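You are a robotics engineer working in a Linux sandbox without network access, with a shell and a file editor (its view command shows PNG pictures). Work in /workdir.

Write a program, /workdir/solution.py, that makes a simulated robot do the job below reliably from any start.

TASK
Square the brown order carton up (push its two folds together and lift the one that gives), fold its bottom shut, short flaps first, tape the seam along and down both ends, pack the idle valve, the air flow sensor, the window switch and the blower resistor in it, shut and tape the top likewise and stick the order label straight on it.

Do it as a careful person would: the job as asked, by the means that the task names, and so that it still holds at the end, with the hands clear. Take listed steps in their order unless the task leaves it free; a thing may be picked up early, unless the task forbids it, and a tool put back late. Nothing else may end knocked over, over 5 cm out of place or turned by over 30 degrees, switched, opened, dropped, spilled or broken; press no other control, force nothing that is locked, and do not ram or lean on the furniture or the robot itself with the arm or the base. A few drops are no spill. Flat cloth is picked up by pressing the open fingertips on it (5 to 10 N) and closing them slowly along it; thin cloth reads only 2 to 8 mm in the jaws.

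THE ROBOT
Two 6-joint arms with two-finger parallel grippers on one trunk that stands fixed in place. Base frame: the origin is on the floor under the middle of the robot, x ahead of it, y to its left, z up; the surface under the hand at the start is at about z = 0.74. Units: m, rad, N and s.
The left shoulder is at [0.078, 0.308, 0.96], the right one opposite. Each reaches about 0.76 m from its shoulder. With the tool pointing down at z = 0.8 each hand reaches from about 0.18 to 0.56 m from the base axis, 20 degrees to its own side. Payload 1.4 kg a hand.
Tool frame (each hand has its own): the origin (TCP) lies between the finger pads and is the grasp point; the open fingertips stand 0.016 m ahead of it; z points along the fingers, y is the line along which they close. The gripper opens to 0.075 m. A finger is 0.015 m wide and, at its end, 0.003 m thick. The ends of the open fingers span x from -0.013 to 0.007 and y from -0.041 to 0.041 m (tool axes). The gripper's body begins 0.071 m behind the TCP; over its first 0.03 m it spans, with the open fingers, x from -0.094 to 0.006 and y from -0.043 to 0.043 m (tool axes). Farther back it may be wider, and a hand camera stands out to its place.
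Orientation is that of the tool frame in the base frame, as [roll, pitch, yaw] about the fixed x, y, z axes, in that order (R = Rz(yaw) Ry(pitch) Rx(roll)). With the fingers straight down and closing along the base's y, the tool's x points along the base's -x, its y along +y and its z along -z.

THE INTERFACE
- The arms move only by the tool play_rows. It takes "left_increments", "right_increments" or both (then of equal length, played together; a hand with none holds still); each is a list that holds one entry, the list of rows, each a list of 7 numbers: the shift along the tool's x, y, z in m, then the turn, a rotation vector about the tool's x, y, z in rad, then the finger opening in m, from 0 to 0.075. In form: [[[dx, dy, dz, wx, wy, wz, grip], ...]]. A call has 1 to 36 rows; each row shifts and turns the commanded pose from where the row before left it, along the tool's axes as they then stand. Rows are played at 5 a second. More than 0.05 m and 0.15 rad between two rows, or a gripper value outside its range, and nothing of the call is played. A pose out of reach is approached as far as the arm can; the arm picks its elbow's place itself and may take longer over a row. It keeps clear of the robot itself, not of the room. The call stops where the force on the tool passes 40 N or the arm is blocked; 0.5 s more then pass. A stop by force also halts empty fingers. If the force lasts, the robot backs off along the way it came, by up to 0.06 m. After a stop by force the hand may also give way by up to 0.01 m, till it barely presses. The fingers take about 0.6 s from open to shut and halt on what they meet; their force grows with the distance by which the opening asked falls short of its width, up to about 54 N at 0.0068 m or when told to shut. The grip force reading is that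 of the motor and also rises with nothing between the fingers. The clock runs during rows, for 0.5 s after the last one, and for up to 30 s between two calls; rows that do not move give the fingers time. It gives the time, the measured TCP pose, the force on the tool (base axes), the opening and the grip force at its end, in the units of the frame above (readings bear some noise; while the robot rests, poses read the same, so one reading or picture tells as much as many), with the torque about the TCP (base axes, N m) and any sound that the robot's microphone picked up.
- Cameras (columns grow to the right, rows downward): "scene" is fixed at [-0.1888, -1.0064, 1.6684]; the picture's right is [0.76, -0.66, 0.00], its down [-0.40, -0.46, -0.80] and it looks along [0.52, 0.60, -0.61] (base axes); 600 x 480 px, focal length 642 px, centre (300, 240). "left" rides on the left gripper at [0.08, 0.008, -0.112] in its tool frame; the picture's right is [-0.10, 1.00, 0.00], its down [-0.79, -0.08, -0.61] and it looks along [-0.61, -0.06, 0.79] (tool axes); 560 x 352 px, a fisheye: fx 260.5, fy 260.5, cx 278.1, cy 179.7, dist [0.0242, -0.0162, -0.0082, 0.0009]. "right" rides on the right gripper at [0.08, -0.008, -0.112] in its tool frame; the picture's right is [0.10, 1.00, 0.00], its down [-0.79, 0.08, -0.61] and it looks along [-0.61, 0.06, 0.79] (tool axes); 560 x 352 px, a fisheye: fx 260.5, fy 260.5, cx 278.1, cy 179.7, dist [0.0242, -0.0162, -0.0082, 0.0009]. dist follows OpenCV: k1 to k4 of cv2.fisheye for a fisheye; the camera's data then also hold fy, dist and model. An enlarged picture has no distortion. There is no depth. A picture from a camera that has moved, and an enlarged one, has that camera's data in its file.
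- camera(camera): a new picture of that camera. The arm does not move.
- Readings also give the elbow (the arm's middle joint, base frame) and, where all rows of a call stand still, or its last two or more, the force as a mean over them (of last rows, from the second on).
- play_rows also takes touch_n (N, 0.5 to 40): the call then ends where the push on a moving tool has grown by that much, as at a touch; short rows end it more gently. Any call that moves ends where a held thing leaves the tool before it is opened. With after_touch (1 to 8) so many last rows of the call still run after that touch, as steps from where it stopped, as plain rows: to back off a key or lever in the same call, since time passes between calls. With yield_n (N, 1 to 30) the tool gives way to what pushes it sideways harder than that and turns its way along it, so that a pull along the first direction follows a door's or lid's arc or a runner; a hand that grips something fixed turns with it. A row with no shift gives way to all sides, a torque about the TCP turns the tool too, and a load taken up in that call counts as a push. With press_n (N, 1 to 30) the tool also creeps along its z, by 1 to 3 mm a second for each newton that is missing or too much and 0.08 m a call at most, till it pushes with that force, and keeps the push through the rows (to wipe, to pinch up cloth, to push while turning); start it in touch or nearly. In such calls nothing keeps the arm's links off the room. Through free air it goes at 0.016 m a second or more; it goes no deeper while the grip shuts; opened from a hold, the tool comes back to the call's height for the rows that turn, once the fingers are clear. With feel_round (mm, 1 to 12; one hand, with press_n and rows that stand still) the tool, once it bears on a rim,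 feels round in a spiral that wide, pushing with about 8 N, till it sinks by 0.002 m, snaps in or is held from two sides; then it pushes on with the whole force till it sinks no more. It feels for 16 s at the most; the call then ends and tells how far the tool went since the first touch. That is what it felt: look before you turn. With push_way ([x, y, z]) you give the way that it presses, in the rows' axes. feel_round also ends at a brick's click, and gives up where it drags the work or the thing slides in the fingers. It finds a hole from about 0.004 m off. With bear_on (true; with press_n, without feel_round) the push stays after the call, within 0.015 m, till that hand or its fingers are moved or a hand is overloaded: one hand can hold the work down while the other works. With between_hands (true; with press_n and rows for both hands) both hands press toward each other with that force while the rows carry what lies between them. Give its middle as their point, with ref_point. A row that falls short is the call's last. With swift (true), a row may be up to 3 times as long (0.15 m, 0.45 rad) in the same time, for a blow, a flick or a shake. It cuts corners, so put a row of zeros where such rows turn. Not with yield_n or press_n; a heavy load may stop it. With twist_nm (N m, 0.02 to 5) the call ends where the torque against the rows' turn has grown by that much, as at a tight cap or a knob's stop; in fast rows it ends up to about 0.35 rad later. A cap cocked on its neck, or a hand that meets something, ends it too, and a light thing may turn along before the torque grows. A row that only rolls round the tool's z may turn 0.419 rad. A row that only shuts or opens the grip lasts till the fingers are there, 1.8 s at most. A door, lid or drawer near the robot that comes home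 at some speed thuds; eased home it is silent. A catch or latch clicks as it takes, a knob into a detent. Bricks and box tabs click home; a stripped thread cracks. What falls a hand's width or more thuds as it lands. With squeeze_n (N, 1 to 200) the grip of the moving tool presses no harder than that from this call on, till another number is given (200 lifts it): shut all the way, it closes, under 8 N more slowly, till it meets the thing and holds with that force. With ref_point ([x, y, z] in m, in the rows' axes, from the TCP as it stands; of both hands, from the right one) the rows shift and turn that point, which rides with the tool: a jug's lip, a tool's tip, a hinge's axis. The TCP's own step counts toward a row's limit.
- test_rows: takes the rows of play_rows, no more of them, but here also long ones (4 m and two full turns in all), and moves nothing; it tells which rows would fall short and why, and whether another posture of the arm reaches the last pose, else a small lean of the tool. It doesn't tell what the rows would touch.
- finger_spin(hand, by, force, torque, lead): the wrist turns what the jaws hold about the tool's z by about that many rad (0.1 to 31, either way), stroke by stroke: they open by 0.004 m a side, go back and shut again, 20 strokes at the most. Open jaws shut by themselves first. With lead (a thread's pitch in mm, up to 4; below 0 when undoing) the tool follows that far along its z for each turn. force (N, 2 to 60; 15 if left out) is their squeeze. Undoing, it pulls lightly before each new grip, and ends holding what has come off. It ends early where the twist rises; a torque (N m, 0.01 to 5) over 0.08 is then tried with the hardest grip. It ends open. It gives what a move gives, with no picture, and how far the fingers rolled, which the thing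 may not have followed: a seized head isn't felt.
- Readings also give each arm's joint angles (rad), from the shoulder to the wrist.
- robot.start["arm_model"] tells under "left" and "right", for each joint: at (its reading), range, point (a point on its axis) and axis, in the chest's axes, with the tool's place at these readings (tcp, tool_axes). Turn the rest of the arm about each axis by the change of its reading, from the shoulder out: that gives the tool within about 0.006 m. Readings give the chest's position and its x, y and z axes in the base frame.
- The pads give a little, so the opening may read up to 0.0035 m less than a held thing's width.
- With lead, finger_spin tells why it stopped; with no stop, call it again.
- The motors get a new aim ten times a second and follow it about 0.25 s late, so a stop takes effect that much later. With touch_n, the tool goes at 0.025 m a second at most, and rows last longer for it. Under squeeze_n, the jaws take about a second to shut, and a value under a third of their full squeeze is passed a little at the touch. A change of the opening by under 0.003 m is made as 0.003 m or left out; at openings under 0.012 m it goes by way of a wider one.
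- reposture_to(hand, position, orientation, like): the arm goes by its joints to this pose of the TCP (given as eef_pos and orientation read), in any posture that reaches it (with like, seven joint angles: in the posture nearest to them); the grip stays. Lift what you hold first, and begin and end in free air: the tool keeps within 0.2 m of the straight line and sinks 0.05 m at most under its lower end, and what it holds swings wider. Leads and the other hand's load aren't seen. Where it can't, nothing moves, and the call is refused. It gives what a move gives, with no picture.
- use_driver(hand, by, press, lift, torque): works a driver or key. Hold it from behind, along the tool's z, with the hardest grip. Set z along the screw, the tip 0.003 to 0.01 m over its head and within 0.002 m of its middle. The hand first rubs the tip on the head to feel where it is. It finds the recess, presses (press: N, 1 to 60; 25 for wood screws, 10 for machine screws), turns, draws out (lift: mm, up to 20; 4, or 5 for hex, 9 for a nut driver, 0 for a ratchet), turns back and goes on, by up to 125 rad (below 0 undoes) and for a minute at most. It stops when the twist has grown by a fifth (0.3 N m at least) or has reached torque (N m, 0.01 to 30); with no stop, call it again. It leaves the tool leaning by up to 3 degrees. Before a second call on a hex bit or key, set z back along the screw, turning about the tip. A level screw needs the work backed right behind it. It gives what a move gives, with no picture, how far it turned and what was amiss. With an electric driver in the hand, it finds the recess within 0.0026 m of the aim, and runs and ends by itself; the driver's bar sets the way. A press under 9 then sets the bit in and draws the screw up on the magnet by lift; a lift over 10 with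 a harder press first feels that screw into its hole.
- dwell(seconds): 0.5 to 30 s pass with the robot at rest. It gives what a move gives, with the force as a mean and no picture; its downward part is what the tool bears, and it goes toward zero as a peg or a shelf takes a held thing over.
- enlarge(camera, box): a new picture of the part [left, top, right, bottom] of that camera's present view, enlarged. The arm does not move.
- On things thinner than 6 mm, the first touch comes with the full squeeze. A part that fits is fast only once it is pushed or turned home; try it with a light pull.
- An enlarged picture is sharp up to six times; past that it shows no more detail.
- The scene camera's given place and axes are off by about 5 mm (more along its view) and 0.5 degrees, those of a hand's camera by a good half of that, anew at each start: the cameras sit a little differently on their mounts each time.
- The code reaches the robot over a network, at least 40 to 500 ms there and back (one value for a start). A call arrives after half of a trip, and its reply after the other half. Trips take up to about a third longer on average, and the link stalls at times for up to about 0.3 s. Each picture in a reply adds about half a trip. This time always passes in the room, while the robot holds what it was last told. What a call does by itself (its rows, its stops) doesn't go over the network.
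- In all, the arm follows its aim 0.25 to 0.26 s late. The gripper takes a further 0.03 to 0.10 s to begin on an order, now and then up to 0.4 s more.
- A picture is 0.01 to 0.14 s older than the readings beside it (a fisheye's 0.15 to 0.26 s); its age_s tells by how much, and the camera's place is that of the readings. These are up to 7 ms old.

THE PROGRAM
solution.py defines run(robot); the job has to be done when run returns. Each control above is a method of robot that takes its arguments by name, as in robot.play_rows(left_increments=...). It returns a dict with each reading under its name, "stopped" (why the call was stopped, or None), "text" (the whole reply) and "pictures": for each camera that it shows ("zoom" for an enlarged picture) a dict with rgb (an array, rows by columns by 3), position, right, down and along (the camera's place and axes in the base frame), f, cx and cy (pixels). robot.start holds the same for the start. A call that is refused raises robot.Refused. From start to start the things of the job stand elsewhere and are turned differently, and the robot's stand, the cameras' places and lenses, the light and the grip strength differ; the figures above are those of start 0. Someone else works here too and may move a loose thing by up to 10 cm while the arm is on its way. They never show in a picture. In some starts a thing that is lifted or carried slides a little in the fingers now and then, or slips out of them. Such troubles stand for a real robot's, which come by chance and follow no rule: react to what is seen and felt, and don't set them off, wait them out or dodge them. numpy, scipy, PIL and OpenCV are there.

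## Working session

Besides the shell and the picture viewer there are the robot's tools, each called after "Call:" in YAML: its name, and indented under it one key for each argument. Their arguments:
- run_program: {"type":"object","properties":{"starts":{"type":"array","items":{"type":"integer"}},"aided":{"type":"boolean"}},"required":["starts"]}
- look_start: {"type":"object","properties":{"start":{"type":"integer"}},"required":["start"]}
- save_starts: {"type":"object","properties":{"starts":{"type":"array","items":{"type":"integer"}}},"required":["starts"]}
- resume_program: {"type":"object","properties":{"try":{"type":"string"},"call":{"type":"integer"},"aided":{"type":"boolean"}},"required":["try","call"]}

Start 0 reads:
clock: 0.0
left_eef_pos: [0.2903, 0.4153, 0.988]
left_orientation: [-3.14, -0.017, -3.126]
left_ft_force: [1.1, 0.7, -0.2]
left_wrist_torque: [0.01, 0.01, -0.01]
left_finger_gap: 0.075
left_finger_force: 0.1
left_joint angles: [-0.396, 0.113, 0.0, 1.677, 1.368, 1.576, -0.382]
left_elbow: [0.106, 0.319, 1.2218]
right_eef_pos: [0.3727, -0.2984, 0.9543]
right_orientation: [3.128, 0.0, -3.121]
right_ft_force: [-0.6, -0.1, 0.4]
right_wrist_torque: [0.0, 0.01, -0.02]
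right_finger_gap: 0.075
right_finger_force: 0.0
right_joint angles: [0.0, 0.328, 0.0, 1.543, 1.271, 1.557, -0.021]
right_elbow: [0.165, -0.3, 1.2099]
chest position: [0.0001, 0.0, 0.9601]
chest axes: [[1.0, 0.0, 0.0], [0.0, 1.0, 0.0], [0.0, 0.0, 1.0]]
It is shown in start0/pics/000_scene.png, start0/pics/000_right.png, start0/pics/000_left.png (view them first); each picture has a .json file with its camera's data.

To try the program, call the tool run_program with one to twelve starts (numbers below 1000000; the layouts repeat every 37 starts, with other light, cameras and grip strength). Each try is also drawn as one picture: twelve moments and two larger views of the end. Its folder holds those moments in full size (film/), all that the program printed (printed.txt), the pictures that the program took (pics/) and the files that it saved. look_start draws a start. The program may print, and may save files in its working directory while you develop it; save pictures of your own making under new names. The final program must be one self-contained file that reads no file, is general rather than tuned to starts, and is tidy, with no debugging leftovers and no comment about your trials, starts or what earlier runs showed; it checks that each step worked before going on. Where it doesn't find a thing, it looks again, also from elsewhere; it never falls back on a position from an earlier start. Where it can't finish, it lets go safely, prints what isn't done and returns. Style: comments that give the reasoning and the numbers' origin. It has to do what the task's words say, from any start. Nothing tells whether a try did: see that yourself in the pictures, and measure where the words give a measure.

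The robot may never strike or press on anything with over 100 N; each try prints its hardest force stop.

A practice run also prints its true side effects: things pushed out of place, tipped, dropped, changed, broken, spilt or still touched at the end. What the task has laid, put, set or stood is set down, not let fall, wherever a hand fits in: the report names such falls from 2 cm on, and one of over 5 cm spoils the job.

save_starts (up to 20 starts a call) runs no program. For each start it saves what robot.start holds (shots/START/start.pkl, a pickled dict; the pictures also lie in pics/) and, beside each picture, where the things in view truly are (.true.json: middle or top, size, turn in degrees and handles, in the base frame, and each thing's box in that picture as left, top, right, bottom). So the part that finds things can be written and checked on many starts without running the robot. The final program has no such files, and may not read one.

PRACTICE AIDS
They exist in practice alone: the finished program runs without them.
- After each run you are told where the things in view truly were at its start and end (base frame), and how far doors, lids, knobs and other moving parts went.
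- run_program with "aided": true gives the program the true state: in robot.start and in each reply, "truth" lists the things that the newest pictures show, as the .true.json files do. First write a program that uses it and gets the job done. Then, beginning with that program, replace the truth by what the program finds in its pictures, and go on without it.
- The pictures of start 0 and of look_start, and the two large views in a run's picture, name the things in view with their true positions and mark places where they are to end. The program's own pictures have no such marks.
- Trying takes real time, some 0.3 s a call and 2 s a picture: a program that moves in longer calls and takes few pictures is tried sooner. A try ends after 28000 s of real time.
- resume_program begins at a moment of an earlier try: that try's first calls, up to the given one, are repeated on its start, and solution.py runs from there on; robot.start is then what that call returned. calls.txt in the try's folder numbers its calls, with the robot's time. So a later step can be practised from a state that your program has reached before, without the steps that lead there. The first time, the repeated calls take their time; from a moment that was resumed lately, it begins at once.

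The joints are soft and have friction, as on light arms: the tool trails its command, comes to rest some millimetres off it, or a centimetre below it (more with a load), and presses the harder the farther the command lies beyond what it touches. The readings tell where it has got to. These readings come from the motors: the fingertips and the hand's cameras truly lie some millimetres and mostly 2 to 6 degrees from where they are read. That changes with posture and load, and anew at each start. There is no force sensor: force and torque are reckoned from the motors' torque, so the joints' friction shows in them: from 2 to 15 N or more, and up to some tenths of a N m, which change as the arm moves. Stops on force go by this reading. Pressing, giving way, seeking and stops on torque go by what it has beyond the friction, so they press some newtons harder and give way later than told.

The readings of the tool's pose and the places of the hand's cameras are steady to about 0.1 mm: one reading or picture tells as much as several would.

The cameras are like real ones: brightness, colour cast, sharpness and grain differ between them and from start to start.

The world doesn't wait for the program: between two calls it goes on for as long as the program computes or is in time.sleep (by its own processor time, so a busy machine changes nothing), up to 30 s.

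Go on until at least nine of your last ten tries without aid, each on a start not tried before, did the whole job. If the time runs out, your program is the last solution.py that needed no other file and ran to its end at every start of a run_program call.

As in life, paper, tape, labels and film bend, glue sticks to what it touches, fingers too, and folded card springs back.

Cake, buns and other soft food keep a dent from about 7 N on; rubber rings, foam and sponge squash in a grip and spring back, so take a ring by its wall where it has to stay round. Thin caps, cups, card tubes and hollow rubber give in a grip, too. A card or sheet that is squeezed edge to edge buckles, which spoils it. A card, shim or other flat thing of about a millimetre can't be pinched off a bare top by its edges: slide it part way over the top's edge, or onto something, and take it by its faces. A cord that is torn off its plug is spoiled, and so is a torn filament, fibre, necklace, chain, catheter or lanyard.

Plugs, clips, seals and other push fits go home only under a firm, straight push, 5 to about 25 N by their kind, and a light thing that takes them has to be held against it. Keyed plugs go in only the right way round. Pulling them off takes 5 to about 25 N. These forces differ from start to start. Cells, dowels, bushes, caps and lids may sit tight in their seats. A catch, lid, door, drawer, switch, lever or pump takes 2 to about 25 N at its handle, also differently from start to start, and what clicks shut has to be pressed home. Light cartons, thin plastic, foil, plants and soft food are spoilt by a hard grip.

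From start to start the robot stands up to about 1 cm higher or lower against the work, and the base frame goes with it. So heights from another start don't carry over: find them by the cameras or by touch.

```bash
cd /workdir && ls -laR . | head -50 && cat start0/pics/*.json; nproc; free -g; python3 -c "import cv2, numpy, scipy; print(cv2.__version__, numpy.__version__, scipy.__version__)"; pip list 2>/dev/null
```

```text
.:
total 16
drwxr-xr-x  4 agent agent 4096 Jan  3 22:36 .
drwxr-xr-x 22 root  root  4096 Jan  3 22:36 ..
drwxr-xr-x  2 agent agent 4096 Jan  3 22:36 pics
drwxr-xr-x  3 agent agent 4096 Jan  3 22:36 start0

./pics:
total 8
drwxr-xr-x 2 agent agent 4096 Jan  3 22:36 .
drwxr-xr-x 4 agent agent 4096 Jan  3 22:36 ..

./start0:
total 12
drwxr-xr-x 3 agent agent 4096 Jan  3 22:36 .
drwxr-xr-x 4 agent agent 4096 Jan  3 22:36 ..
drwxr-xr-x 2 agent agent 4096 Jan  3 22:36 pics

./start0/pics:
total 1044
drwxr-xr-x 2 agent agent   4096 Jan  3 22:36 .
drwxr-xr-x 3 agent agent   4096 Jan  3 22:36 ..
-rw-r--r-- 1 agent agent    276 Jan  1  1970 000_left.json
-rw-r--r-- 1 agent agent 306667 Jan  1  1970 000_left.png
-rw-r--r-- 1 agent agent    276 Jan  1  1970 000_right.json
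-rw-r--r-- 1 agent agent 304741 Jan  1  1970 000_right.png
-rw-r--r-- 1 agent agent    199 Jan  1  1970 000_scene.json
-rw-r--r-- 1 agent agent 433546 Jan  1  1970 000_scene.png
{"position": [0.2125, 0.4232, 1.1011], "right": [0.081, 0.9967, -0.0037], "down": [0.7994, -0.0628, 0.5974], "along": [0.5952, -0.0514, -0.8019], "f": 260.5, "cx": 278.1, "cy": 179.7, "fy": 260.5, "dist": [0.0242, -0.0162, -0.0082, 0.0009], "model": "fisheye", "age_s": 0.197}{"position": [0.2938, -0.3095, 1.0659], "right": [-0.1205, 0.9926, 0.0138], "down": [0.7858, 0.0868, 0.6124], "along": [0.6067, 0.0847, -0.7903], "f": 260.5, "cx": 278.1, "cy": 179.7, "fy": 260.5, "dist": [0.0242, -0.0162, -0.0082, 0.0009], "model": "fisheye", "age_s": 0.195}{"position": [-0.1888, -1.0064, 1.6684], "right": [0.755, -0.6557, 0.0], "down": [-0.3973, -0.4574, -0.7956], "along": [0.5217, 0.6007, -0.6059], "f": 641.5, "cx": 300.0, "cy": 240.0, "age_s": 0.033}2
               total        used        free      shared  buff/cache   available
Mem:               3           0           3           0           0           3
Swap:              0           0           0
4.12.0 2.3.5 1.16.1
```

View /workdir/start0/pics/000_scene.png

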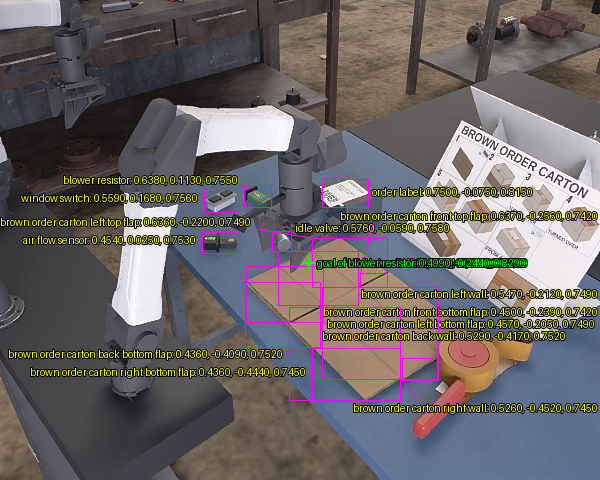

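View /workdir/start0/pics/000_right.png

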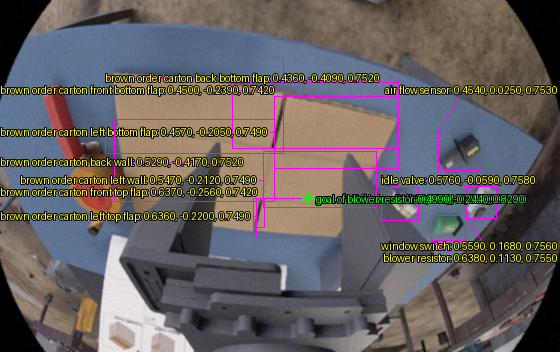

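View /workdir/start0/pics/000_left.png

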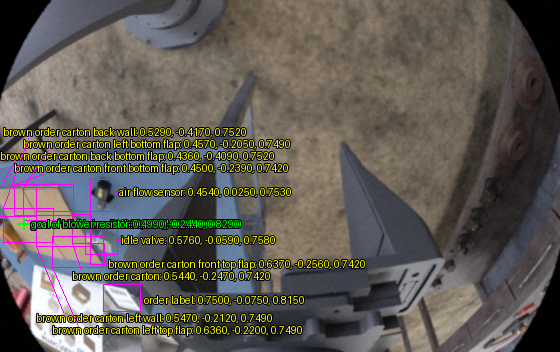

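Call:
save_starts:
  starts: [0,1,2,3,4,5,6,7,8,9,10,11,12,13,14,15,16,17,18,19]

```text
shots/0: start.pkl, pics/000_scene.true.json, pics/000_right.true.json, pics/000_left.true.json
shots/1: start.pkl, pics/000_scene.true.json, pics/000_right.true.json, pics/000_left.true.json
shots/2: start.pkl, pics/000_scene.true.json, pics/000_right.true.json, pics/000_left.true.json
shots/3: start.pkl, pics/000_scene.true.json, pics/000_right.true.json, pics/000_left.true.json
shots/4: start.pkl, pics/000_scene.true.json, pics/000_right.true.json, pics/000_left.true.json
shots/5: start.pkl, pics/000_scene.true.json, pics/000_right.true.json, pics/000_left.true.json
shots/6: start.pkl, pics/000_scene.true.json, pics/000_right.true.json, pics/000_left.true.json
shots/7: start.pkl, pics/000_scene.true.json, pics/000_right.true.json, pics/000_left.true.json
shots/8: start.pkl, pics/000_scene.true.json, pics/000_right.true.json, pics/000_left.true.json
shots/9: start.pkl, pics/000_scene.true.json, pics/000_right.true.json, pics/000_left.true.json
shots/10: start.pkl, pics/000_scene.true.json, pics/000_right.true.json, pics/000_left.true.json
shots/11: start.pkl, pics/000_scene.true.json, pics/000_right.true.json, pics/000_left.true.json
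shots/12: start.pkl, pics/000_scene.true.json, pics/000_right.true.json, pics/000_left.true.json
shots/13: start.pkl, pics/000_scene.true.json, pics/000_right.true.json, pics/000_left.true.json
shots/14: start.pkl, pics/000_scene.true.json, pics/000_right.true.json, pics/000_left.true.json
shots/15: start.pkl, pics/000_scene.true.json, pics/000_right.true.json, pics/000_left.true.json
shots/16: start.pkl, pics/000_scene.true.json, pics/000_right.true.json, pics/000_left.true.json
shots/17: start.pkl, pics/000_scene.true.json, pics/000_right.true.json, pics/000_left.true.json
shots/18: start.pkl, pics/000_scene.true.json, pics/000_right.true.json, pics/000_left.true.json
shots/19: start.pkl, pics/000_scene.true.json, pics/000_right.true.json, pics/000_left.true.json
```

```bash
cd /workdir && ls shots/0/pics; python3 -c "
import json,pickle
d=json.load(open('shots/0/pics/000_scene.true.json'))
print(type(d))
for x in (d if isinstance(d,list) else d.items()): print(x)
s=pickle.load(open('shots/0/start.pkl','rb'))
for k,v in s.items():
    if k!='pictures': print(k,':',v)
print({k:list(v.keys()) for k,v in s['pictures'].items()})
"
```

```text
000_left.json
000_left.png
000_left.true.json
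000_right.json
000_right.png
000_right.true.json
000_scene.json
000_scene.png
000_scene.true.json
<class 'dict'>
('time_s', 0.0)
('things', [{'name': 'brown order carton', 'centre': [0.544, -0.247, 0.742], 'size': [0.24, 0.101, 0.004], 'yaw': -95.0, 'tilt': 0, 'foot_top_z': [0.74, 0.744]}, {'name': 'idle valve', 'centre': [0.576, -0.059, 0.758], 'size': [0.07, 0.049, 0.036], 'yaw': -118.0, 'tilt': 0, 'foot_top_z': [0.74, 0.776], 'box': [272, 231, 291, 251]}, {'name': 'brown order carton inside', 'top': [0.499, -0.244, 0.829], 'size': [0.228, 0.158], 'yaw': -95.0}, {'name': 'air flow sensor', 'centre': [0.454, 0.025, 0.753], 'size': [0.078, 0.05, 0.026], 'yaw': -39.0, 'tilt': 0, 'foot_top_z': [0.74, 0.766], 'box': [202, 232, 237, 253]}, {'name': 'window switch', 'centre': [0.559, 0.168, 0.756], 'size': [0.078, 0.04, 0.031], 'yaw': -175.0, 'tilt': 0, 'foot_top_z': [0.74, 0.771], 'box': [204, 189, 237, 212]}, {'name': 'blower resistor', 'centre': [0.638, 0.113, 0.755], 'size': [0.07, 0.044, 0.03], 'yaw': -89.0, 'tilt': 0, 'foot_top_z': [0.74, 0.77], 'box': [244, 185, 271, 207]}, {'name': 'order label', 'centre': [0.75, -0.075, 0.815], 'size': [0.076, 0.114, 0.0], 'yaw': -99.0, 'tilt': 0, 'foot_top_z': [0.815, 0.816], 'box': [322, 179, 368, 207]}, {'name': 'brown order carton front bottom flap', 'centre': [0.45, -0.239, 0.742], 'handles': [[0.419, -0.198, 0.742]], 'moves': 'turns', 'axis': [0.09, 1.0, 0.0], 'pivot': [0.493, -0.243, 0.742], 'now': 0.0, 'shut_open': [90.0, 0.0], 'box': [245, 282, 320, 347]}, {'name': 'brown order carton back bottom flap', 'centre': [0.436, -0.409, 0.752], 'handles': [[0.398, -0.444, 0.752]], 'moves': 'turns', 'axis': [-0.09, -1.0, 0.0], 'pivot': [0.479, -0.412, 0.752], 'now': 0.0, 'shut_open': [90.0, 0.0], 'box': [289, 307, 400, 400]}, {'name':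 'brown order carton left bottom flap', 'centre': [0.457, -0.205, 0.749], 'handles': [[0.42, -0.229, 0.75]], 'moves': 'turns', 'axis': [-0.09, -1.0, 0.03], 'pivot': [0.5, -0.208, 0.749], 'now': 0.0, 'shut_open': [90.0, 0.0], 'box': [246, 266, 323, 322]}, {'name': 'brown order carton right bottom flap', 'centre': [0.436, -0.444, 0.745], 'handles': [[0.404, -0.414, 0.744]], 'moves': 'turns', 'axis': [0.09, 1.0, -0.03], 'pivot': [0.479, -0.448, 0.745], 'now': -0.0, 'shut_open': [90.0, 0.0], 'box': [312, 348, 400, 401]}, {'name': 'brown order carton back wall', 'centre': [0.529, -0.417, 0.752], 'moves': 'turns', 'axis': [-1.0, 0.09, 0.0], 'pivot': [0.519, -0.536, 0.75], 'now': 178.0, 'shut_open': [90.0, 0.0], 'box': [322, 287, 438, 379]}, {'name': 'brown order carton left wall', 'centre': [0.547, -0.212, 0.749], 'moves': 'turns', 'axis': [-1.0, 0.09, 0.0], 'pivot': [0.539, -0.297, 0.75], 'now': 2.0, 'shut_open': [90.0, 0.0], 'box': [278, 251, 358, 305]}, {'name': 'brown order carton right wall', 'centre': [0.526, -0.452, 0.745], 'moves': 'turns', 'axis': [-1.0, 0.09, 0.0], 'pivot': [0.533, -0.367, 0.744], 'now': 2.0, 'shut_open': [90.0, 0.0], 'box': [402, 358, 437, 380]}, {'name': 'brown order carton front top flap', 'centre': [0.637, -0.256, 0.742], 'handles': [[0.672, -0.259, 0.742]], 'moves': 'turns', 'axis': [-0.09, -1.0, 0.0], 'pivot': [0.594, -0.252, 0.742], 'now': 0.0, 'shut_open': [90.0, 0.0], 'box': [360, 273, 387, 287]}, {'name': 'brown order carton left top flap', 'centre': [0.636, -0.22, 0.749], 'handles': [[0.671, -0.223, 0.749]], 'moves': 'turns', 'axis': [0.09, 1.0, -0.03], 'pivot': [0.593, -0.217, 0.749], 'now': 0.0, 'shut_open': [90.0, 0.0], 'box': [312, 238, 387, 287]}])
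stopped : None
text : clock: 0.0
left_eef_pos: [0.2903, 0.4153, 0.988]
left_orientation: [-3.14, -0.017, -3.126]
left_ft_force: [1.1, 0.7, -0.2]
left_wrist_torque: [0.01, 0.01, -0.01]
left_finger_gap: 0.075
left_finger_force: 0.1
left_joint angles: [-0.396, 0.113, 0.0, 1.677, 1.368, 1.576, -0.382]
left_elbow: [0.106, 0.319, 1.2218]
right_eef_pos: [0.3727, -0.2984, 0.9543]
right_orientation: [3.128, 0.0, -3.121]
right_ft_force: [-0.6, -0.1, 0.4]
right_wrist_torque: [0.0, 0.01, -0.02]
right_finger_gap: 0.075
right_finger_force: 0.0
right_joint angles: [0.0, 0.328, 0.0, 1.543, 1.271, 1.557, -0.021]
right_elbow: [0.165, -0.3, 1.2099]
chest position: [0.0001, 0.0, 0.9601]
chest axes: [[1.0, 0.0, 0.0], [0.0, 1.0, 0.0], [0.0, 0.0, 1.0]]
clock : 0.0
left_eef_pos : [0.2903, 0.4153, 0.988]
left_orientation : [-3.14, -0.017, -3.126]
left_ft_force : [1.1, 0.7, -0.2]
left_wrist_torque : [0.01, 0.01, -0.01]
left_finger_gap : 0.075
left_finger_force : 0.1
left_joint angles : [-0.396, 0.113, 0.0, 1.677, 1.368, 1.576, -0.382]
left_elbow : [0.106, 0.319, 1.2218]
right_eef_pos : [0.3727, -0.2984, 0.9543]
right_orientation : [3.128, 0.0, -3.121]
right_ft_force : [-0.6, -0.1, 0.4]
right_wrist_torque : [0.0, 0.01, -0.02]
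right_finger_gap : 0.075
right_finger_force : 0.0
right_joint angles : [0.0, 0.328, 0.0, 1.543, 1.271, 1.557, -0.021]
right_elbow : [0.165, -0.3, 1.2099]
chest position : [0.0001, 0.0, 0.9601]
chest axes : [[1.0, 0.0, 0.0], [0.0, 1.0, 0.0], [0.0, 0.0, 1.0]]
arm_model : {'left': {'at': [-0.39706, 0.1131, 0.0, 1.67726, 1.36869, 1.57586, -0.38205], 'range': [[-2.58309, 3.01942], [-1.53589, 2.05949], [0.0, 0.0], [0.03491, 3.05433], [-1.53589, 1.53589], [0.03491, 3.10669], [-2.05949, 2.05949]], 'point': [[0.06, 0.3, -0.0409], [0.0785, 0.3077, 0.0], [0.0785, 0.3077, 0.0], [0.1059, 0.3192, 0.2623], [0.3385, 0.4167, 0.2675], [0.3737, 0.4315, 0.1928], [0.3367, 0.4162, 0.1582]], 'axis': [[0.0, 0.0, -1.0], [-0.3867, 0.9222, 0.0], [0.0, 0.0, 0.0], [-0.3867, 0.9222, 0.0], [-0.3867, 0.9222, 0.0], [0.9221, 0.3866, -0.0174], [0.018, 0.0021, 0.9998]], 'slides': [False, False, False, False, False, False, False], 'tcp': [0.2903, 0.4153, 0.028], 'tool_axes': [[-0.9997, -0.0149, 0.018], [-0.015, 0.9999, -0.0019], [-0.018, -0.0021, -0.9998]]}, 'right': {'at': [0.0007, 0.32795, 0.0, 1.54322, 1.27095, 1.55666, -0.02059], 'range': [[-2.58309, 3.01942], [-1.53589, 2.05949], [0.0, 0.0], [0.03491, 3.05433], [-1.53589, 1.53589], [0.03491, 3.10669], [-2.05949, 2.05949]], 'point': [[0.06, -0.3, -0.0409], [0.08, -0.3, 0.0], [0.08, -0.3, 0.0], [0.165, -0.2999, 0.2499], [0.4168, -0.2997, 0.2348], [0.4563, -0.2997, 0.1608], [0.4168, -0.2993, 0.1255]], 'axis': [[0.0, 0.0, 1.0], [-0.0006, 1.0, 0.0], [0.0, 0.0, 0.0], [-0.0006, 1.0, 0.0], [-0.0006, 1.0, 0.0], [-1.0, -0.0006, 0.0004], [-0.0004, 0.0141, -0.9999]], 'slides': [False, False, False, False, False, False, False], 'tcp': [0.3727, -0.2984, -0.0055], 'tool_axes': [[-0.9998, -0.0213, 0.0001], [-0.0213, 0.9997, 0.0141], [-0.0004, 0.0141, -0.9999]]}}
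{'scene': ['position', 'right', 'down', 'along', 'f', 'cx', 'cy', 'age_s', 'rgb'], 'right': ['position', 'right', 'down', 'along', 'f', 'cx', 'cy', 'fy', 'dist', 'model', 'age_s', 'rgb'], 'left': ['position', 'right', 'down', 'along', 'f', 'cx', 'cy', 'fy', 'dist', 'model', 'age_s', 'rgb']}
```

Call:
save_starts:
  starts: [20,21,22,23,24,25,26,27,28,29,30,31,32,33,34,35,36]

```text
shots/20: start.pkl, pics/000_scene.true.json, pics/000_right.true.json, pics/000_left.true.json
shots/21: start.pkl, pics/000_scene.true.json, pics/000_right.true.json, pics/000_left.true.json
shots/22: start.pkl, pics/000_scene.true.json, pics/000_right.true.json, pics/000_left.true.json
shots/23: start.pkl, pics/000_scene.true.json, pics/000_right.true.json, pics/000_left.true.json
shots/24: start.pkl, pics/000_scene.true.json, pics/000_right.true.json, pics/000_left.true.json
shots/25: start.pkl, pics/000_scene.true.json, pics/000_right.true.json, pics/000_left.true.json
shots/26: start.pkl, pics/000_scene.true.json, pics/000_right.true.json, pics/000_left.true.json
shots/27: start.pkl, pics/000_scene.true.json, pics/000_right.true.json, pics/000_left.true.json
shots/28: start.pkl, pics/000_scene.true.json, pics/000_right.true.json, pics/000_left.true.json
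shots/29: start.pkl, pics/000_scene.true.json, pics/000_right.true.json, pics/000_left.true.json
shots/30: start.pkl, pics/000_scene.true.json, pics/000_right.true.json, pics/000_left.true.json
shots/31: start.pkl, pics/000_scene.true.json, pics/000_right.true.json, pics/000_left.true.json
shots/32: start.pkl, pics/000_scene.true.json, pics/000_right.true.json, pics/000_left.true.json
shots/33: start.pkl, pics/000_scene.true.json, pics/000_right.true.json, pics/000_left.true.json
shots/34: start.pkl, pics/000_scene.true.json, pics/000_right.true.json, pics/000_left.true.json
shots/35: start.pkl, pics/000_scene.true.json, pics/000_right.true.json, pics/000_left.true.json
shots/36: start.pkl, pics/000_scene.true.json, pics/000_right.true.json, pics/000_left.true.json
```

```bash
cd /workdir && mkdir -p dev tmp && cat > dev/mont.py <<'E'
import cv2,sys,numpy as np
def mont(files,cols,out,scale=1.0,labels=None):
    ims=[cv2.imread(f) if isinstance(f,str) else f for f in files]
    ims=[cv2.resize(i,None,fx=scale,fy=scale,interpolation=cv2.INTER_AREA if scale<1 else cv2.INTER_CUBIC) for i in ims]
    h=max(i.shape[0] for i in ims);w=max(i.shape[1] for i in ims)
    rows=(len(ims)+cols-1)//cols
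    M=np.zeros((rows*h,cols*w,3),np.uint8)
    for k,i in enumerate(ims):
        r,c=divmod(k,cols);M[r*h:r*h+i.shape[0],c*w:c*w+i.shape[1]]=i
        if labels: cv2.putText(M,str(labels[k]),(c*w+4,r*h+18),0,0.6,(0,255,255),2)
    cv2.imwrite(out,M)
if __name__=='__main__':
    import os
    mont(sys.argv[4:],int(sys.argv[2]),sys.argv[1],float(sys.argv[3]),[os.path.basename(f)[:-4] for f in sys.argv[4:]])
E
python3 -c "
import sys;sys.path.insert(0,'dev')
from mont import mont
mont([f'shots/{i}/pics/000_scene.png' for i in range(9)],3,'tmp/a.png',1.0,list(range(9)))
import json
for i in range(37):
    T={}
    for c in ['scene','left','right']:
        for t in json.load(open(f'shots/{i}/pics/000_{c}.true.json'))['things']: T[t['name']]=t
    print(i,[(k[:8],v.get('centre',v.get('top')),v.get('size'),v.get('yaw')) for k,v in T.items() if 'flap' not in k and 'wall' not in k and ('carton' in k or 'label' in k or 'tape' in k)])
print(T.keys())
"
```

```text
0 [('brown or', [0.544, -0.247, 0.742], [0.24, 0.101, 0.004], -95.0), ('brown or', [0.499, -0.244, 0.829], [0.228, 0.158], -95.0), ('order la', [0.75, -0.075, 0.815], [0.076, 0.114, 0.0], -99.0)]
1 [('brown or', [0.459, -0.215, 0.743], [0.24, 0.101, 0.004], -92.0), ('brown or', [0.414, -0.214, 0.829], [0.228, 0.158], -92.0), ('order la', [0.618, 0.024, 0.816], [0.076, 0.114, 0.0], -92.0)]
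2 [('brown or', [0.357, -0.234, 0.747], [0.24, 0.101, 0.004], -85.0), ('brown or', [0.313, -0.238, 0.834], [0.228, 0.158], -85.0), ('order la', [0.56, 0.063, 0.821], [0.076, 0.114, 0.0], -86.0)]
3 [('brown or', [0.402, -0.369, 0.745], [0.24, 0.101, 0.004], -110.0), ('brown or', [0.36, -0.354, 0.832], [0.228, 0.158], -110.0), ('order la', [0.642, -0.147, 0.818], [0.076, 0.114, 0.0], -105.0), ('label fe', [0.667, -0.154, 0.781], [0.12, 0.118, 0.075], -105.0)]
4 [('brown or', [0.463, -0.358, 0.74], [0.24, 0.101, 0.004], -102.0), ('brown or', [0.419, -0.349, 0.826], [0.228, 0.158], -102.0), ('order la', [0.66, -0.148, 0.813], [0.076, 0.114, 0.0], -102.0)]
5 [('brown or', [0.434, -0.283, 0.732], [0.24, 0.101, 0.004], -116.0), ('brown or', [0.394, -0.264, 0.819], [0.228, 0.158], -116.0), ('order la', [0.669, -0.108, 0.805], [0.076, 0.114, 0.0], -68.0)]
6 [('brown or', [0.443, -0.277, 0.742], [0.24, 0.101, 0.004], -103.0), ('brown or', [0.4, -0.267, 0.829], [0.228, 0.158], -103.0), ('order la', [0.566, -0.017, 0.815], [0.076, 0.114, 0.0], -127.0)]
7 [('brown or', [0.531, -0.285, 0.74], [0.24, 0.101, 0.004], -94.0), ('brown or', [0.487, -0.282, 0.827], [0.228, 0.158], -94.0), ('order la', [0.75, -0.051, 0.814], [0.076, 0.114, 0.0], -101.0)]
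8 [('brown or', [0.485, -0.24, 0.741], [0.24, 0.101, 0.004], -91.0), ('brown or', [0.441, -0.24, 0.828], [0.228, 0.158], -91.0), ('order la', [0.639, 0.003, 0.815], [0.076, 0.114, 0.0], -91.0)]
9 [('brown or', [0.495, -0.045, 0.819], [0.228, 0.158], -119.0), ('order la', [0.582, 0.2, 0.806], [0.076, 0.114, 0.0], -95.0), ('label fe', [0.608, 0.197, 0.768], [0.12, 0.118, 0.075], -95.0)]
10 [('brown or', [0.478, -0.214, 0.741], [0.24, 0.101, 0.004], -54.0), ('brown or', [0.442, -0.24, 0.827], [0.228, 0.158], -54.0), ('order la', [0.607, 0.078, 0.814], [0.076, 0.114, 0.0], -59.0)]
11 [('brown or', [0.405, -0.105, 0.824], [0.228, 0.158], -113.0), ('order la', [0.578, 0.154, 0.811], [0.076, 0.114, 0.0], -54.0)]
12 [('brown or', [0.418, 0.004, 0.829], [0.228, 0.158], -80.0), ('order la', [0.566, 0.279, 0.816], [0.076, 0.114, 0.0], -80.0), ('label fe', [0.592, 0.284, 0.778], [0.12, 0.118, 0.075], -80.0)]
13 [('brown or', [0.537, -0.162, 0.732], [0.24, 0.101, 0.004], -110.0), ('brown or', [0.495, -0.147, 0.819], [0.228, 0.158], -110.0), ('order la', [0.649, 0.154, 0.806], [0.076, 0.114, 0.0], -90.0)]
14 [('brown or', [0.333, -0.273, 0.739], [0.24, 0.101, 0.004], -97.0), ('brown or', [0.288, -0.267, 0.825], [0.228, 0.158], -97.0), ('order la', [0.572, -0.132, 0.812], [0.076, 0.114, 0.0], -73.0), ('label fe', [0.597, -0.124, 0.774], [0.12, 0.118, 0.075], -73.0)]
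15 [('brown or', [0.497, -0.097, 0.738], [0.24, 0.101, 0.004], -64.0), ('brown or', [0.457, -0.117, 0.824], [0.228, 0.158], -64.0), ('order la', [0.717, 0.214, 0.811], [0.076, 0.114, 0.0], -45.0)]
16 [('brown or', [0.387, -0.341, 0.748], [0.24, 0.101, 0.004], -78.0), ('brown or', [0.344, -0.35, 0.835], [0.228, 0.158], -78.0), ('order la', [0.696, -0.187, 0.821], [0.076, 0.114, 0.0], -105.0)]
17 [('brown or', [0.366, -0.083, 0.734], [0.24, 0.101, 0.004], -74.0), ('brown or', [0.323, -0.096, 0.821], [0.228, 0.158], -74.0), ('order la', [0.464, 0.338, 0.807], [0.076, 0.114, 0.0], -104.0), ('label fe', [0.489, 0.331, 0.77], [0.12, 0.118, 0.075], -104.0)]
18 [('brown or', [0.475, -0.268, 0.739], [0.24, 0.101, 0.004], -96.0), ('brown or', [0.43, -0.263, 0.826], [0.228, 0.158], -96.0), ('order la', [0.696, -0.081, 0.813], [0.076, 0.114, 0.0], -94.0)]
19 [('brown or', [0.523, -0.104, 0.738], [0.24, 0.101, 0.004], -87.0), ('brown or', [0.479, -0.106, 0.825], [0.228, 0.158], -87.0), ('order la', [0.625, 0.144, 0.812], [0.076, 0.114, 0.0], -74.0)]
20 [('brown or', [0.519, -0.246, 0.745], [0.24, 0.101, 0.004], -87.0), ('brown or', [0.475, -0.248, 0.831], [0.228, 0.158], -87.0), ('order la', [0.734, 0.016, 0.818], [0.076, 0.114, 0.0], -127.0)]
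21 [('brown or', [0.349, -0.233, 0.733], [0.24, 0.101, 0.004], -82.0), ('brown or', [0.304, -0.239, 0.82], [0.228, 0.158], -82.0), ('order la', [0.581, 0.056, 0.807], [0.076, 0.114, 0.0], -90.0)]
22 [('brown or', [0.395, -0.124, 0.732], [0.24, 0.101, 0.004], -78.0), ('brown or', [0.352, -0.134, 0.819], [0.228, 0.158], -78.0), ('order la', [0.617, 0.082, 0.805], [0.076, 0.114, 0.0], -79.0)]
23 [('brown or', [0.437, -0.13, 0.744], [0.24, 0.101, 0.004], 2.0), ('brown or', [0.438, -0.175, 0.83], [0.228, 0.158], 2.0), ('order la', [0.602, 0.204, 0.817], [0.076, 0.114, 0.0], -74.0)]
24 [('brown or', [0.518, -0.235, 0.733], [0.24, 0.101, 0.004], -88.0), ('brown or', [0.473, -0.237, 0.82], [0.228, 0.158], -88.0), ('order la', [0.705, -0.009, 0.807], [0.076, 0.114, 0.0], -88.0), ('red tape', [0.474, -0.599, 0.761], [0.307, 0.125, 0.058], -2.0)]
25 [('brown or', [0.544, -0.265, 0.734], [0.24, 0.101, 0.004], -124.0), ('brown or', [0.507, -0.24, 0.821], [0.228, 0.158], -124.0), ('order la', [0.742, -0.047, 0.808], [0.076, 0.114, 0.0], -129.0)]
26 [('brown or', [0.433, -0.041, 0.74], [0.24, 0.101, 0.004], -86.0), ('brown or', [0.389, -0.044, 0.826], [0.228, 0.158], -86.0), ('order la', [0.568, 0.213, 0.813], [0.076, 0.114, 0.0], -86.0)]
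27 [('brown or', [0.388, 0.017, 0.748], [0.24, 0.101, 0.004], -74.0), ('brown or', [0.345, 0.005, 0.835], [0.228, 0.158], -74.0), ('order la', [0.629, 0.211, 0.822], [0.076, 0.114, 0.0], -85.0), ('label fe', [0.655, 0.213, 0.784], [0.12, 0.118, 0.075], -85.0)]
28 [('brown or', [0.461, -0.226, 0.75], [0.24, 0.101, 0.004], -93.0), ('brown or', [0.417, -0.224, 0.837], [0.228, 0.158], -93.0), ('order la', [0.729, -0.006, 0.823], [0.076, 0.114, 0.0], -108.0), ('red tape', [0.463, -0.608, 0.777], [0.307, 0.125, 0.058], -18.0)]
29 [('brown or', [0.499, -0.179, 0.743], [0.24, 0.101, 0.004], -76.0), ('brown or', [0.456, -0.189, 0.83], [0.228, 0.158], -76.0), ('order la', [0.759, 0.041, 0.816], [0.076, 0.114, 0.0], -128.0)]
30 [('brown or', [0.443, -0.031, 0.751], [0.24, 0.101, 0.004], -74.0), ('brown or', [0.4, -0.044, 0.838], [0.228, 0.158], -74.0), ('order la', [0.571, 0.306, 0.824], [0.076, 0.114, 0.0], -73.0), ('label fe', [0.596, 0.314, 0.787], [0.12, 0.118, 0.075], -73.0)]
31 [('brown or', [0.43, -0.245, 0.751], [0.24, 0.101, 0.004], -111.0), ('brown or', [0.389, -0.229, 0.838], [0.228, 0.158], -111.0), ('order la', [0.592, 0.015, 0.825], [0.076, 0.114, 0.0], -110.0), ('label fe', [0.616, 0.006, 0.787], [0.12, 0.118, 0.075], -110.0)]
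32 [('brown or', [0.317, -0.292, 0.746], [0.24, 0.101, 0.004], -115.0), ('brown or', [0.276, -0.273, 0.833], [0.228, 0.158], -115.0), ('order la', [0.567, -0.142, 0.82], [0.076, 0.114, 0.0], -95.0), ('label fe', [0.593, -0.144, 0.782], [0.12, 0.118, 0.075], -95.0)]
33 [('brown or', [0.416, -0.252, 0.752], [0.24, 0.101, 0.004], -111.0), ('brown or', [0.375, -0.236, 0.838], [0.228, 0.158], -111.0), ('order la', [0.587, -0.064, 0.825], [0.076, 0.114, 0.0], -89.0)]
34 [('brown or', [0.537, -0.177, 0.734], [0.24, 0.101, 0.004], -98.0), ('brown or', [0.493, -0.171, 0.821], [0.228, 0.158], -98.0), ('order la', [0.654, 0.08, 0.808], [0.076, 0.114, 0.0], -104.0)]
35 [('brown or', [0.435, -0.222, 0.735], [0.24, 0.101, 0.004], -79.0), ('brown or', [0.392, -0.23, 0.822], [0.228, 0.158], -79.0), ('order la', [0.703, 0.036, 0.809], [0.076, 0.114, 0.0], -66.0)]
36 [('brown or', [0.341, -0.238, 0.75], [0.24, 0.101, 0.004], -59.0), ('brown or', [0.303, -0.261, 0.836], [0.228, 0.158], -59.0), ('order la', [0.628, -0.067, 0.823], [0.076, 0.114, 0.0], -54.0)]
dict_keys(['brown order carton', 'idle valve', 'brown order carton inside', 'air flow sensor', 'window switch', 'blower resistor', 'order label', 'brown order carton left bottom flap', 'brown order carton front bottom flap', 'brown order carton left wall', 'brown order carton left top flap', 'brown order carton front top flap', 'brown order carton back bottom flap', 'brown order carton back wall', 'brown order carton right bottom flap', 'brown order carton back top flap'])
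```

View /workdir/tmp/a.png

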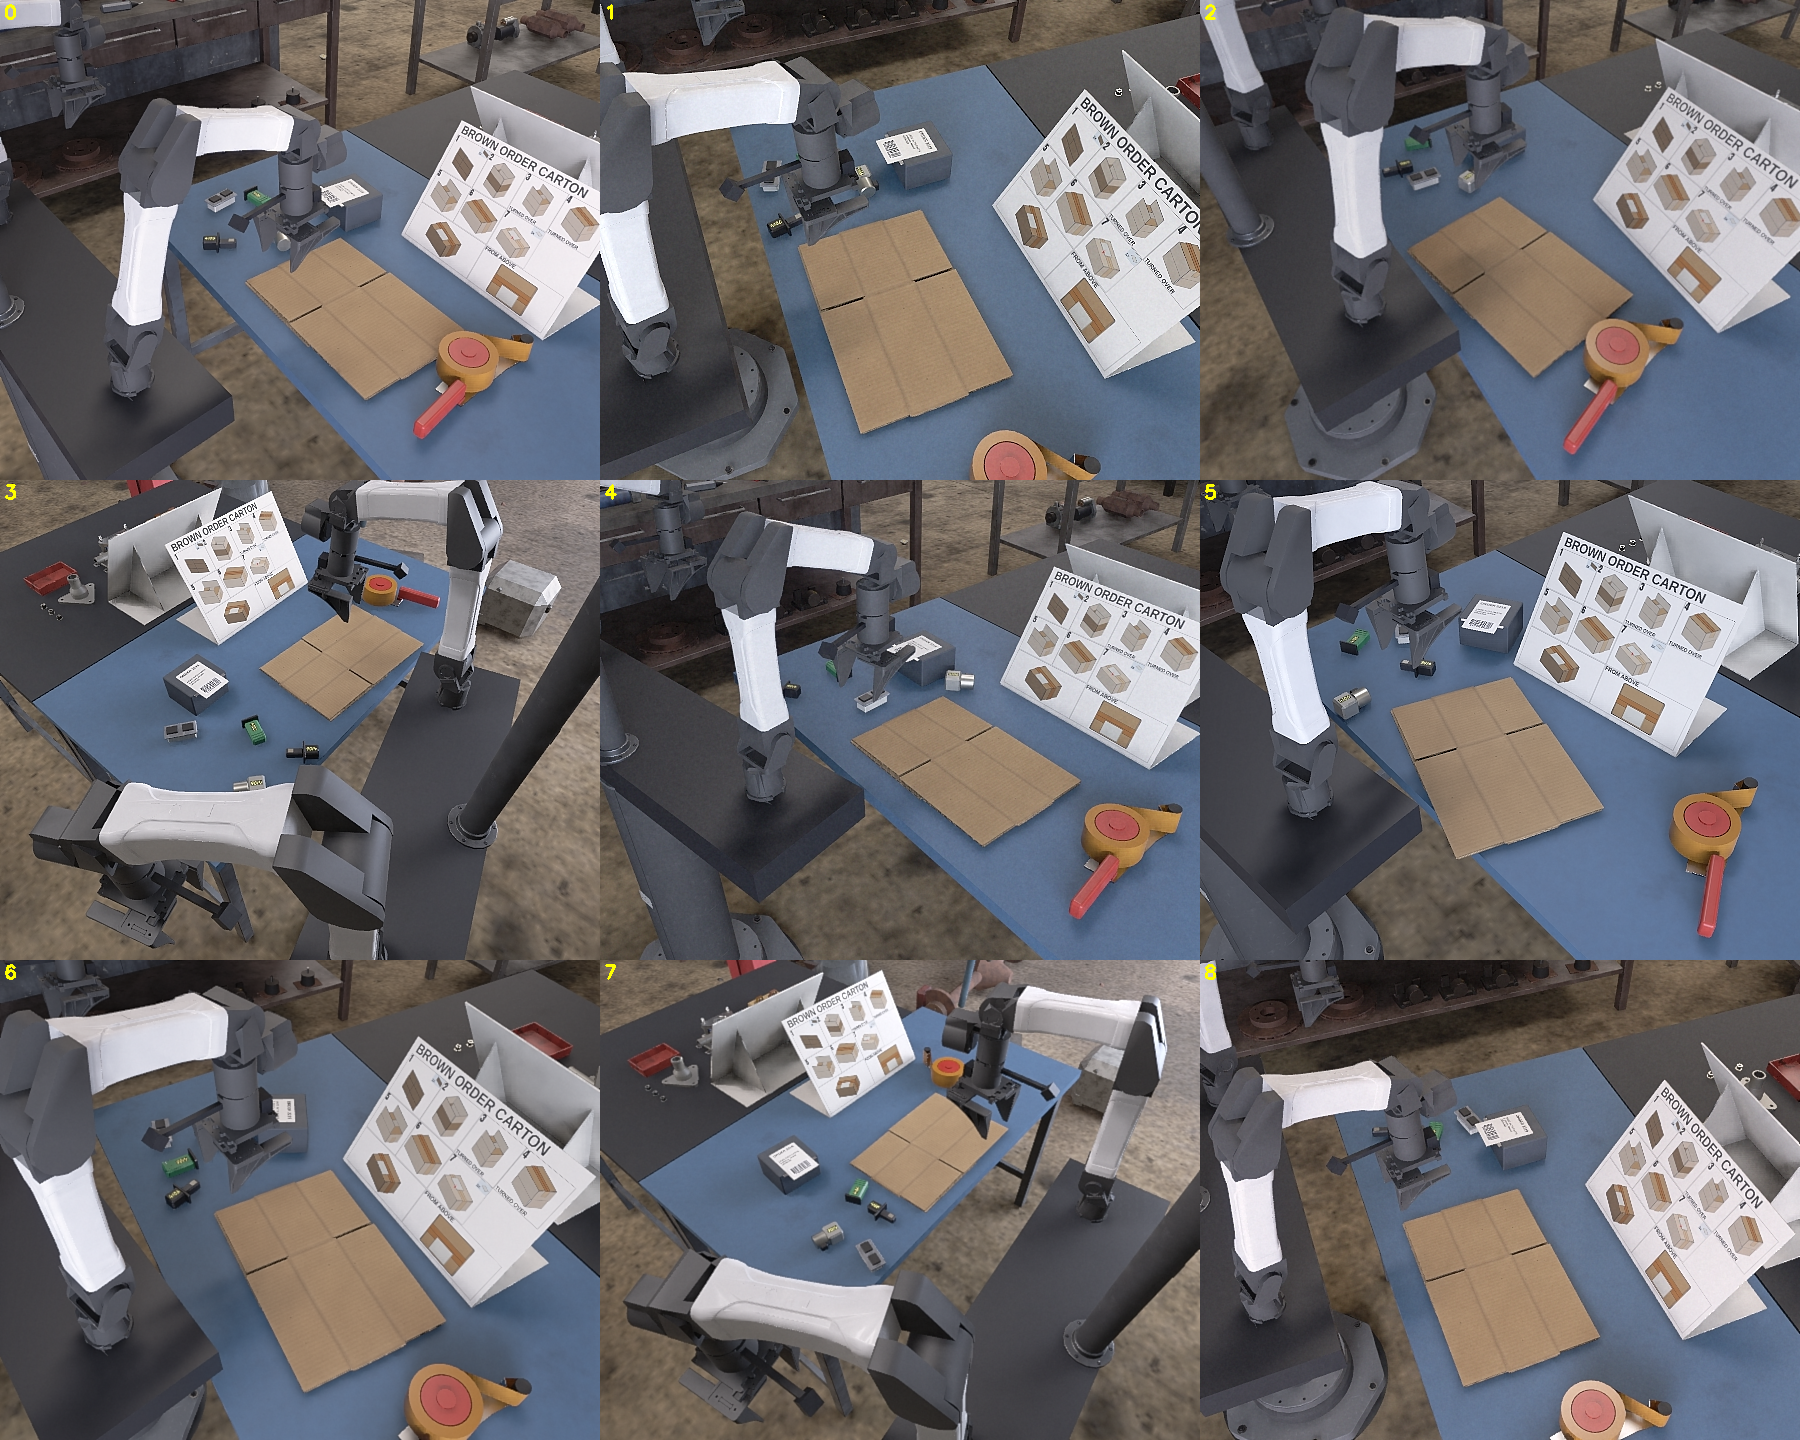

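```bash
cd /workdir && python3 -c "
import sys;sys.path.insert(0,'dev')
from mont import mont
mont([f'shots/{i}/pics/000_scene.png' for i in range(9,37)],6,'tmp/a.png',0.55,list(range(9,37)))
"
cat > solution.py <<'E'
import numpy as np, json
def run(robot):
    s=robot.start
    for t in s['truth'] if isinstance(s['truth'],list) else [s['truth']]: print(t)
    for box in ([400,110,600,290],[430,130,520,210],[480,150,570,230],[520,180,600,260],[400,160,490,270],[470,200,570,320],[400,310,550,445],[470,310,550,380],[420,350,490,420],[310,165,400,235],[195,175,300,260]):
        r=robot.enlarge(camera='scene',box=box)
    print(r.keys())
    print(r['text'])
    print([a for a in dir(robot)])
E
```

```text
(no output)
```

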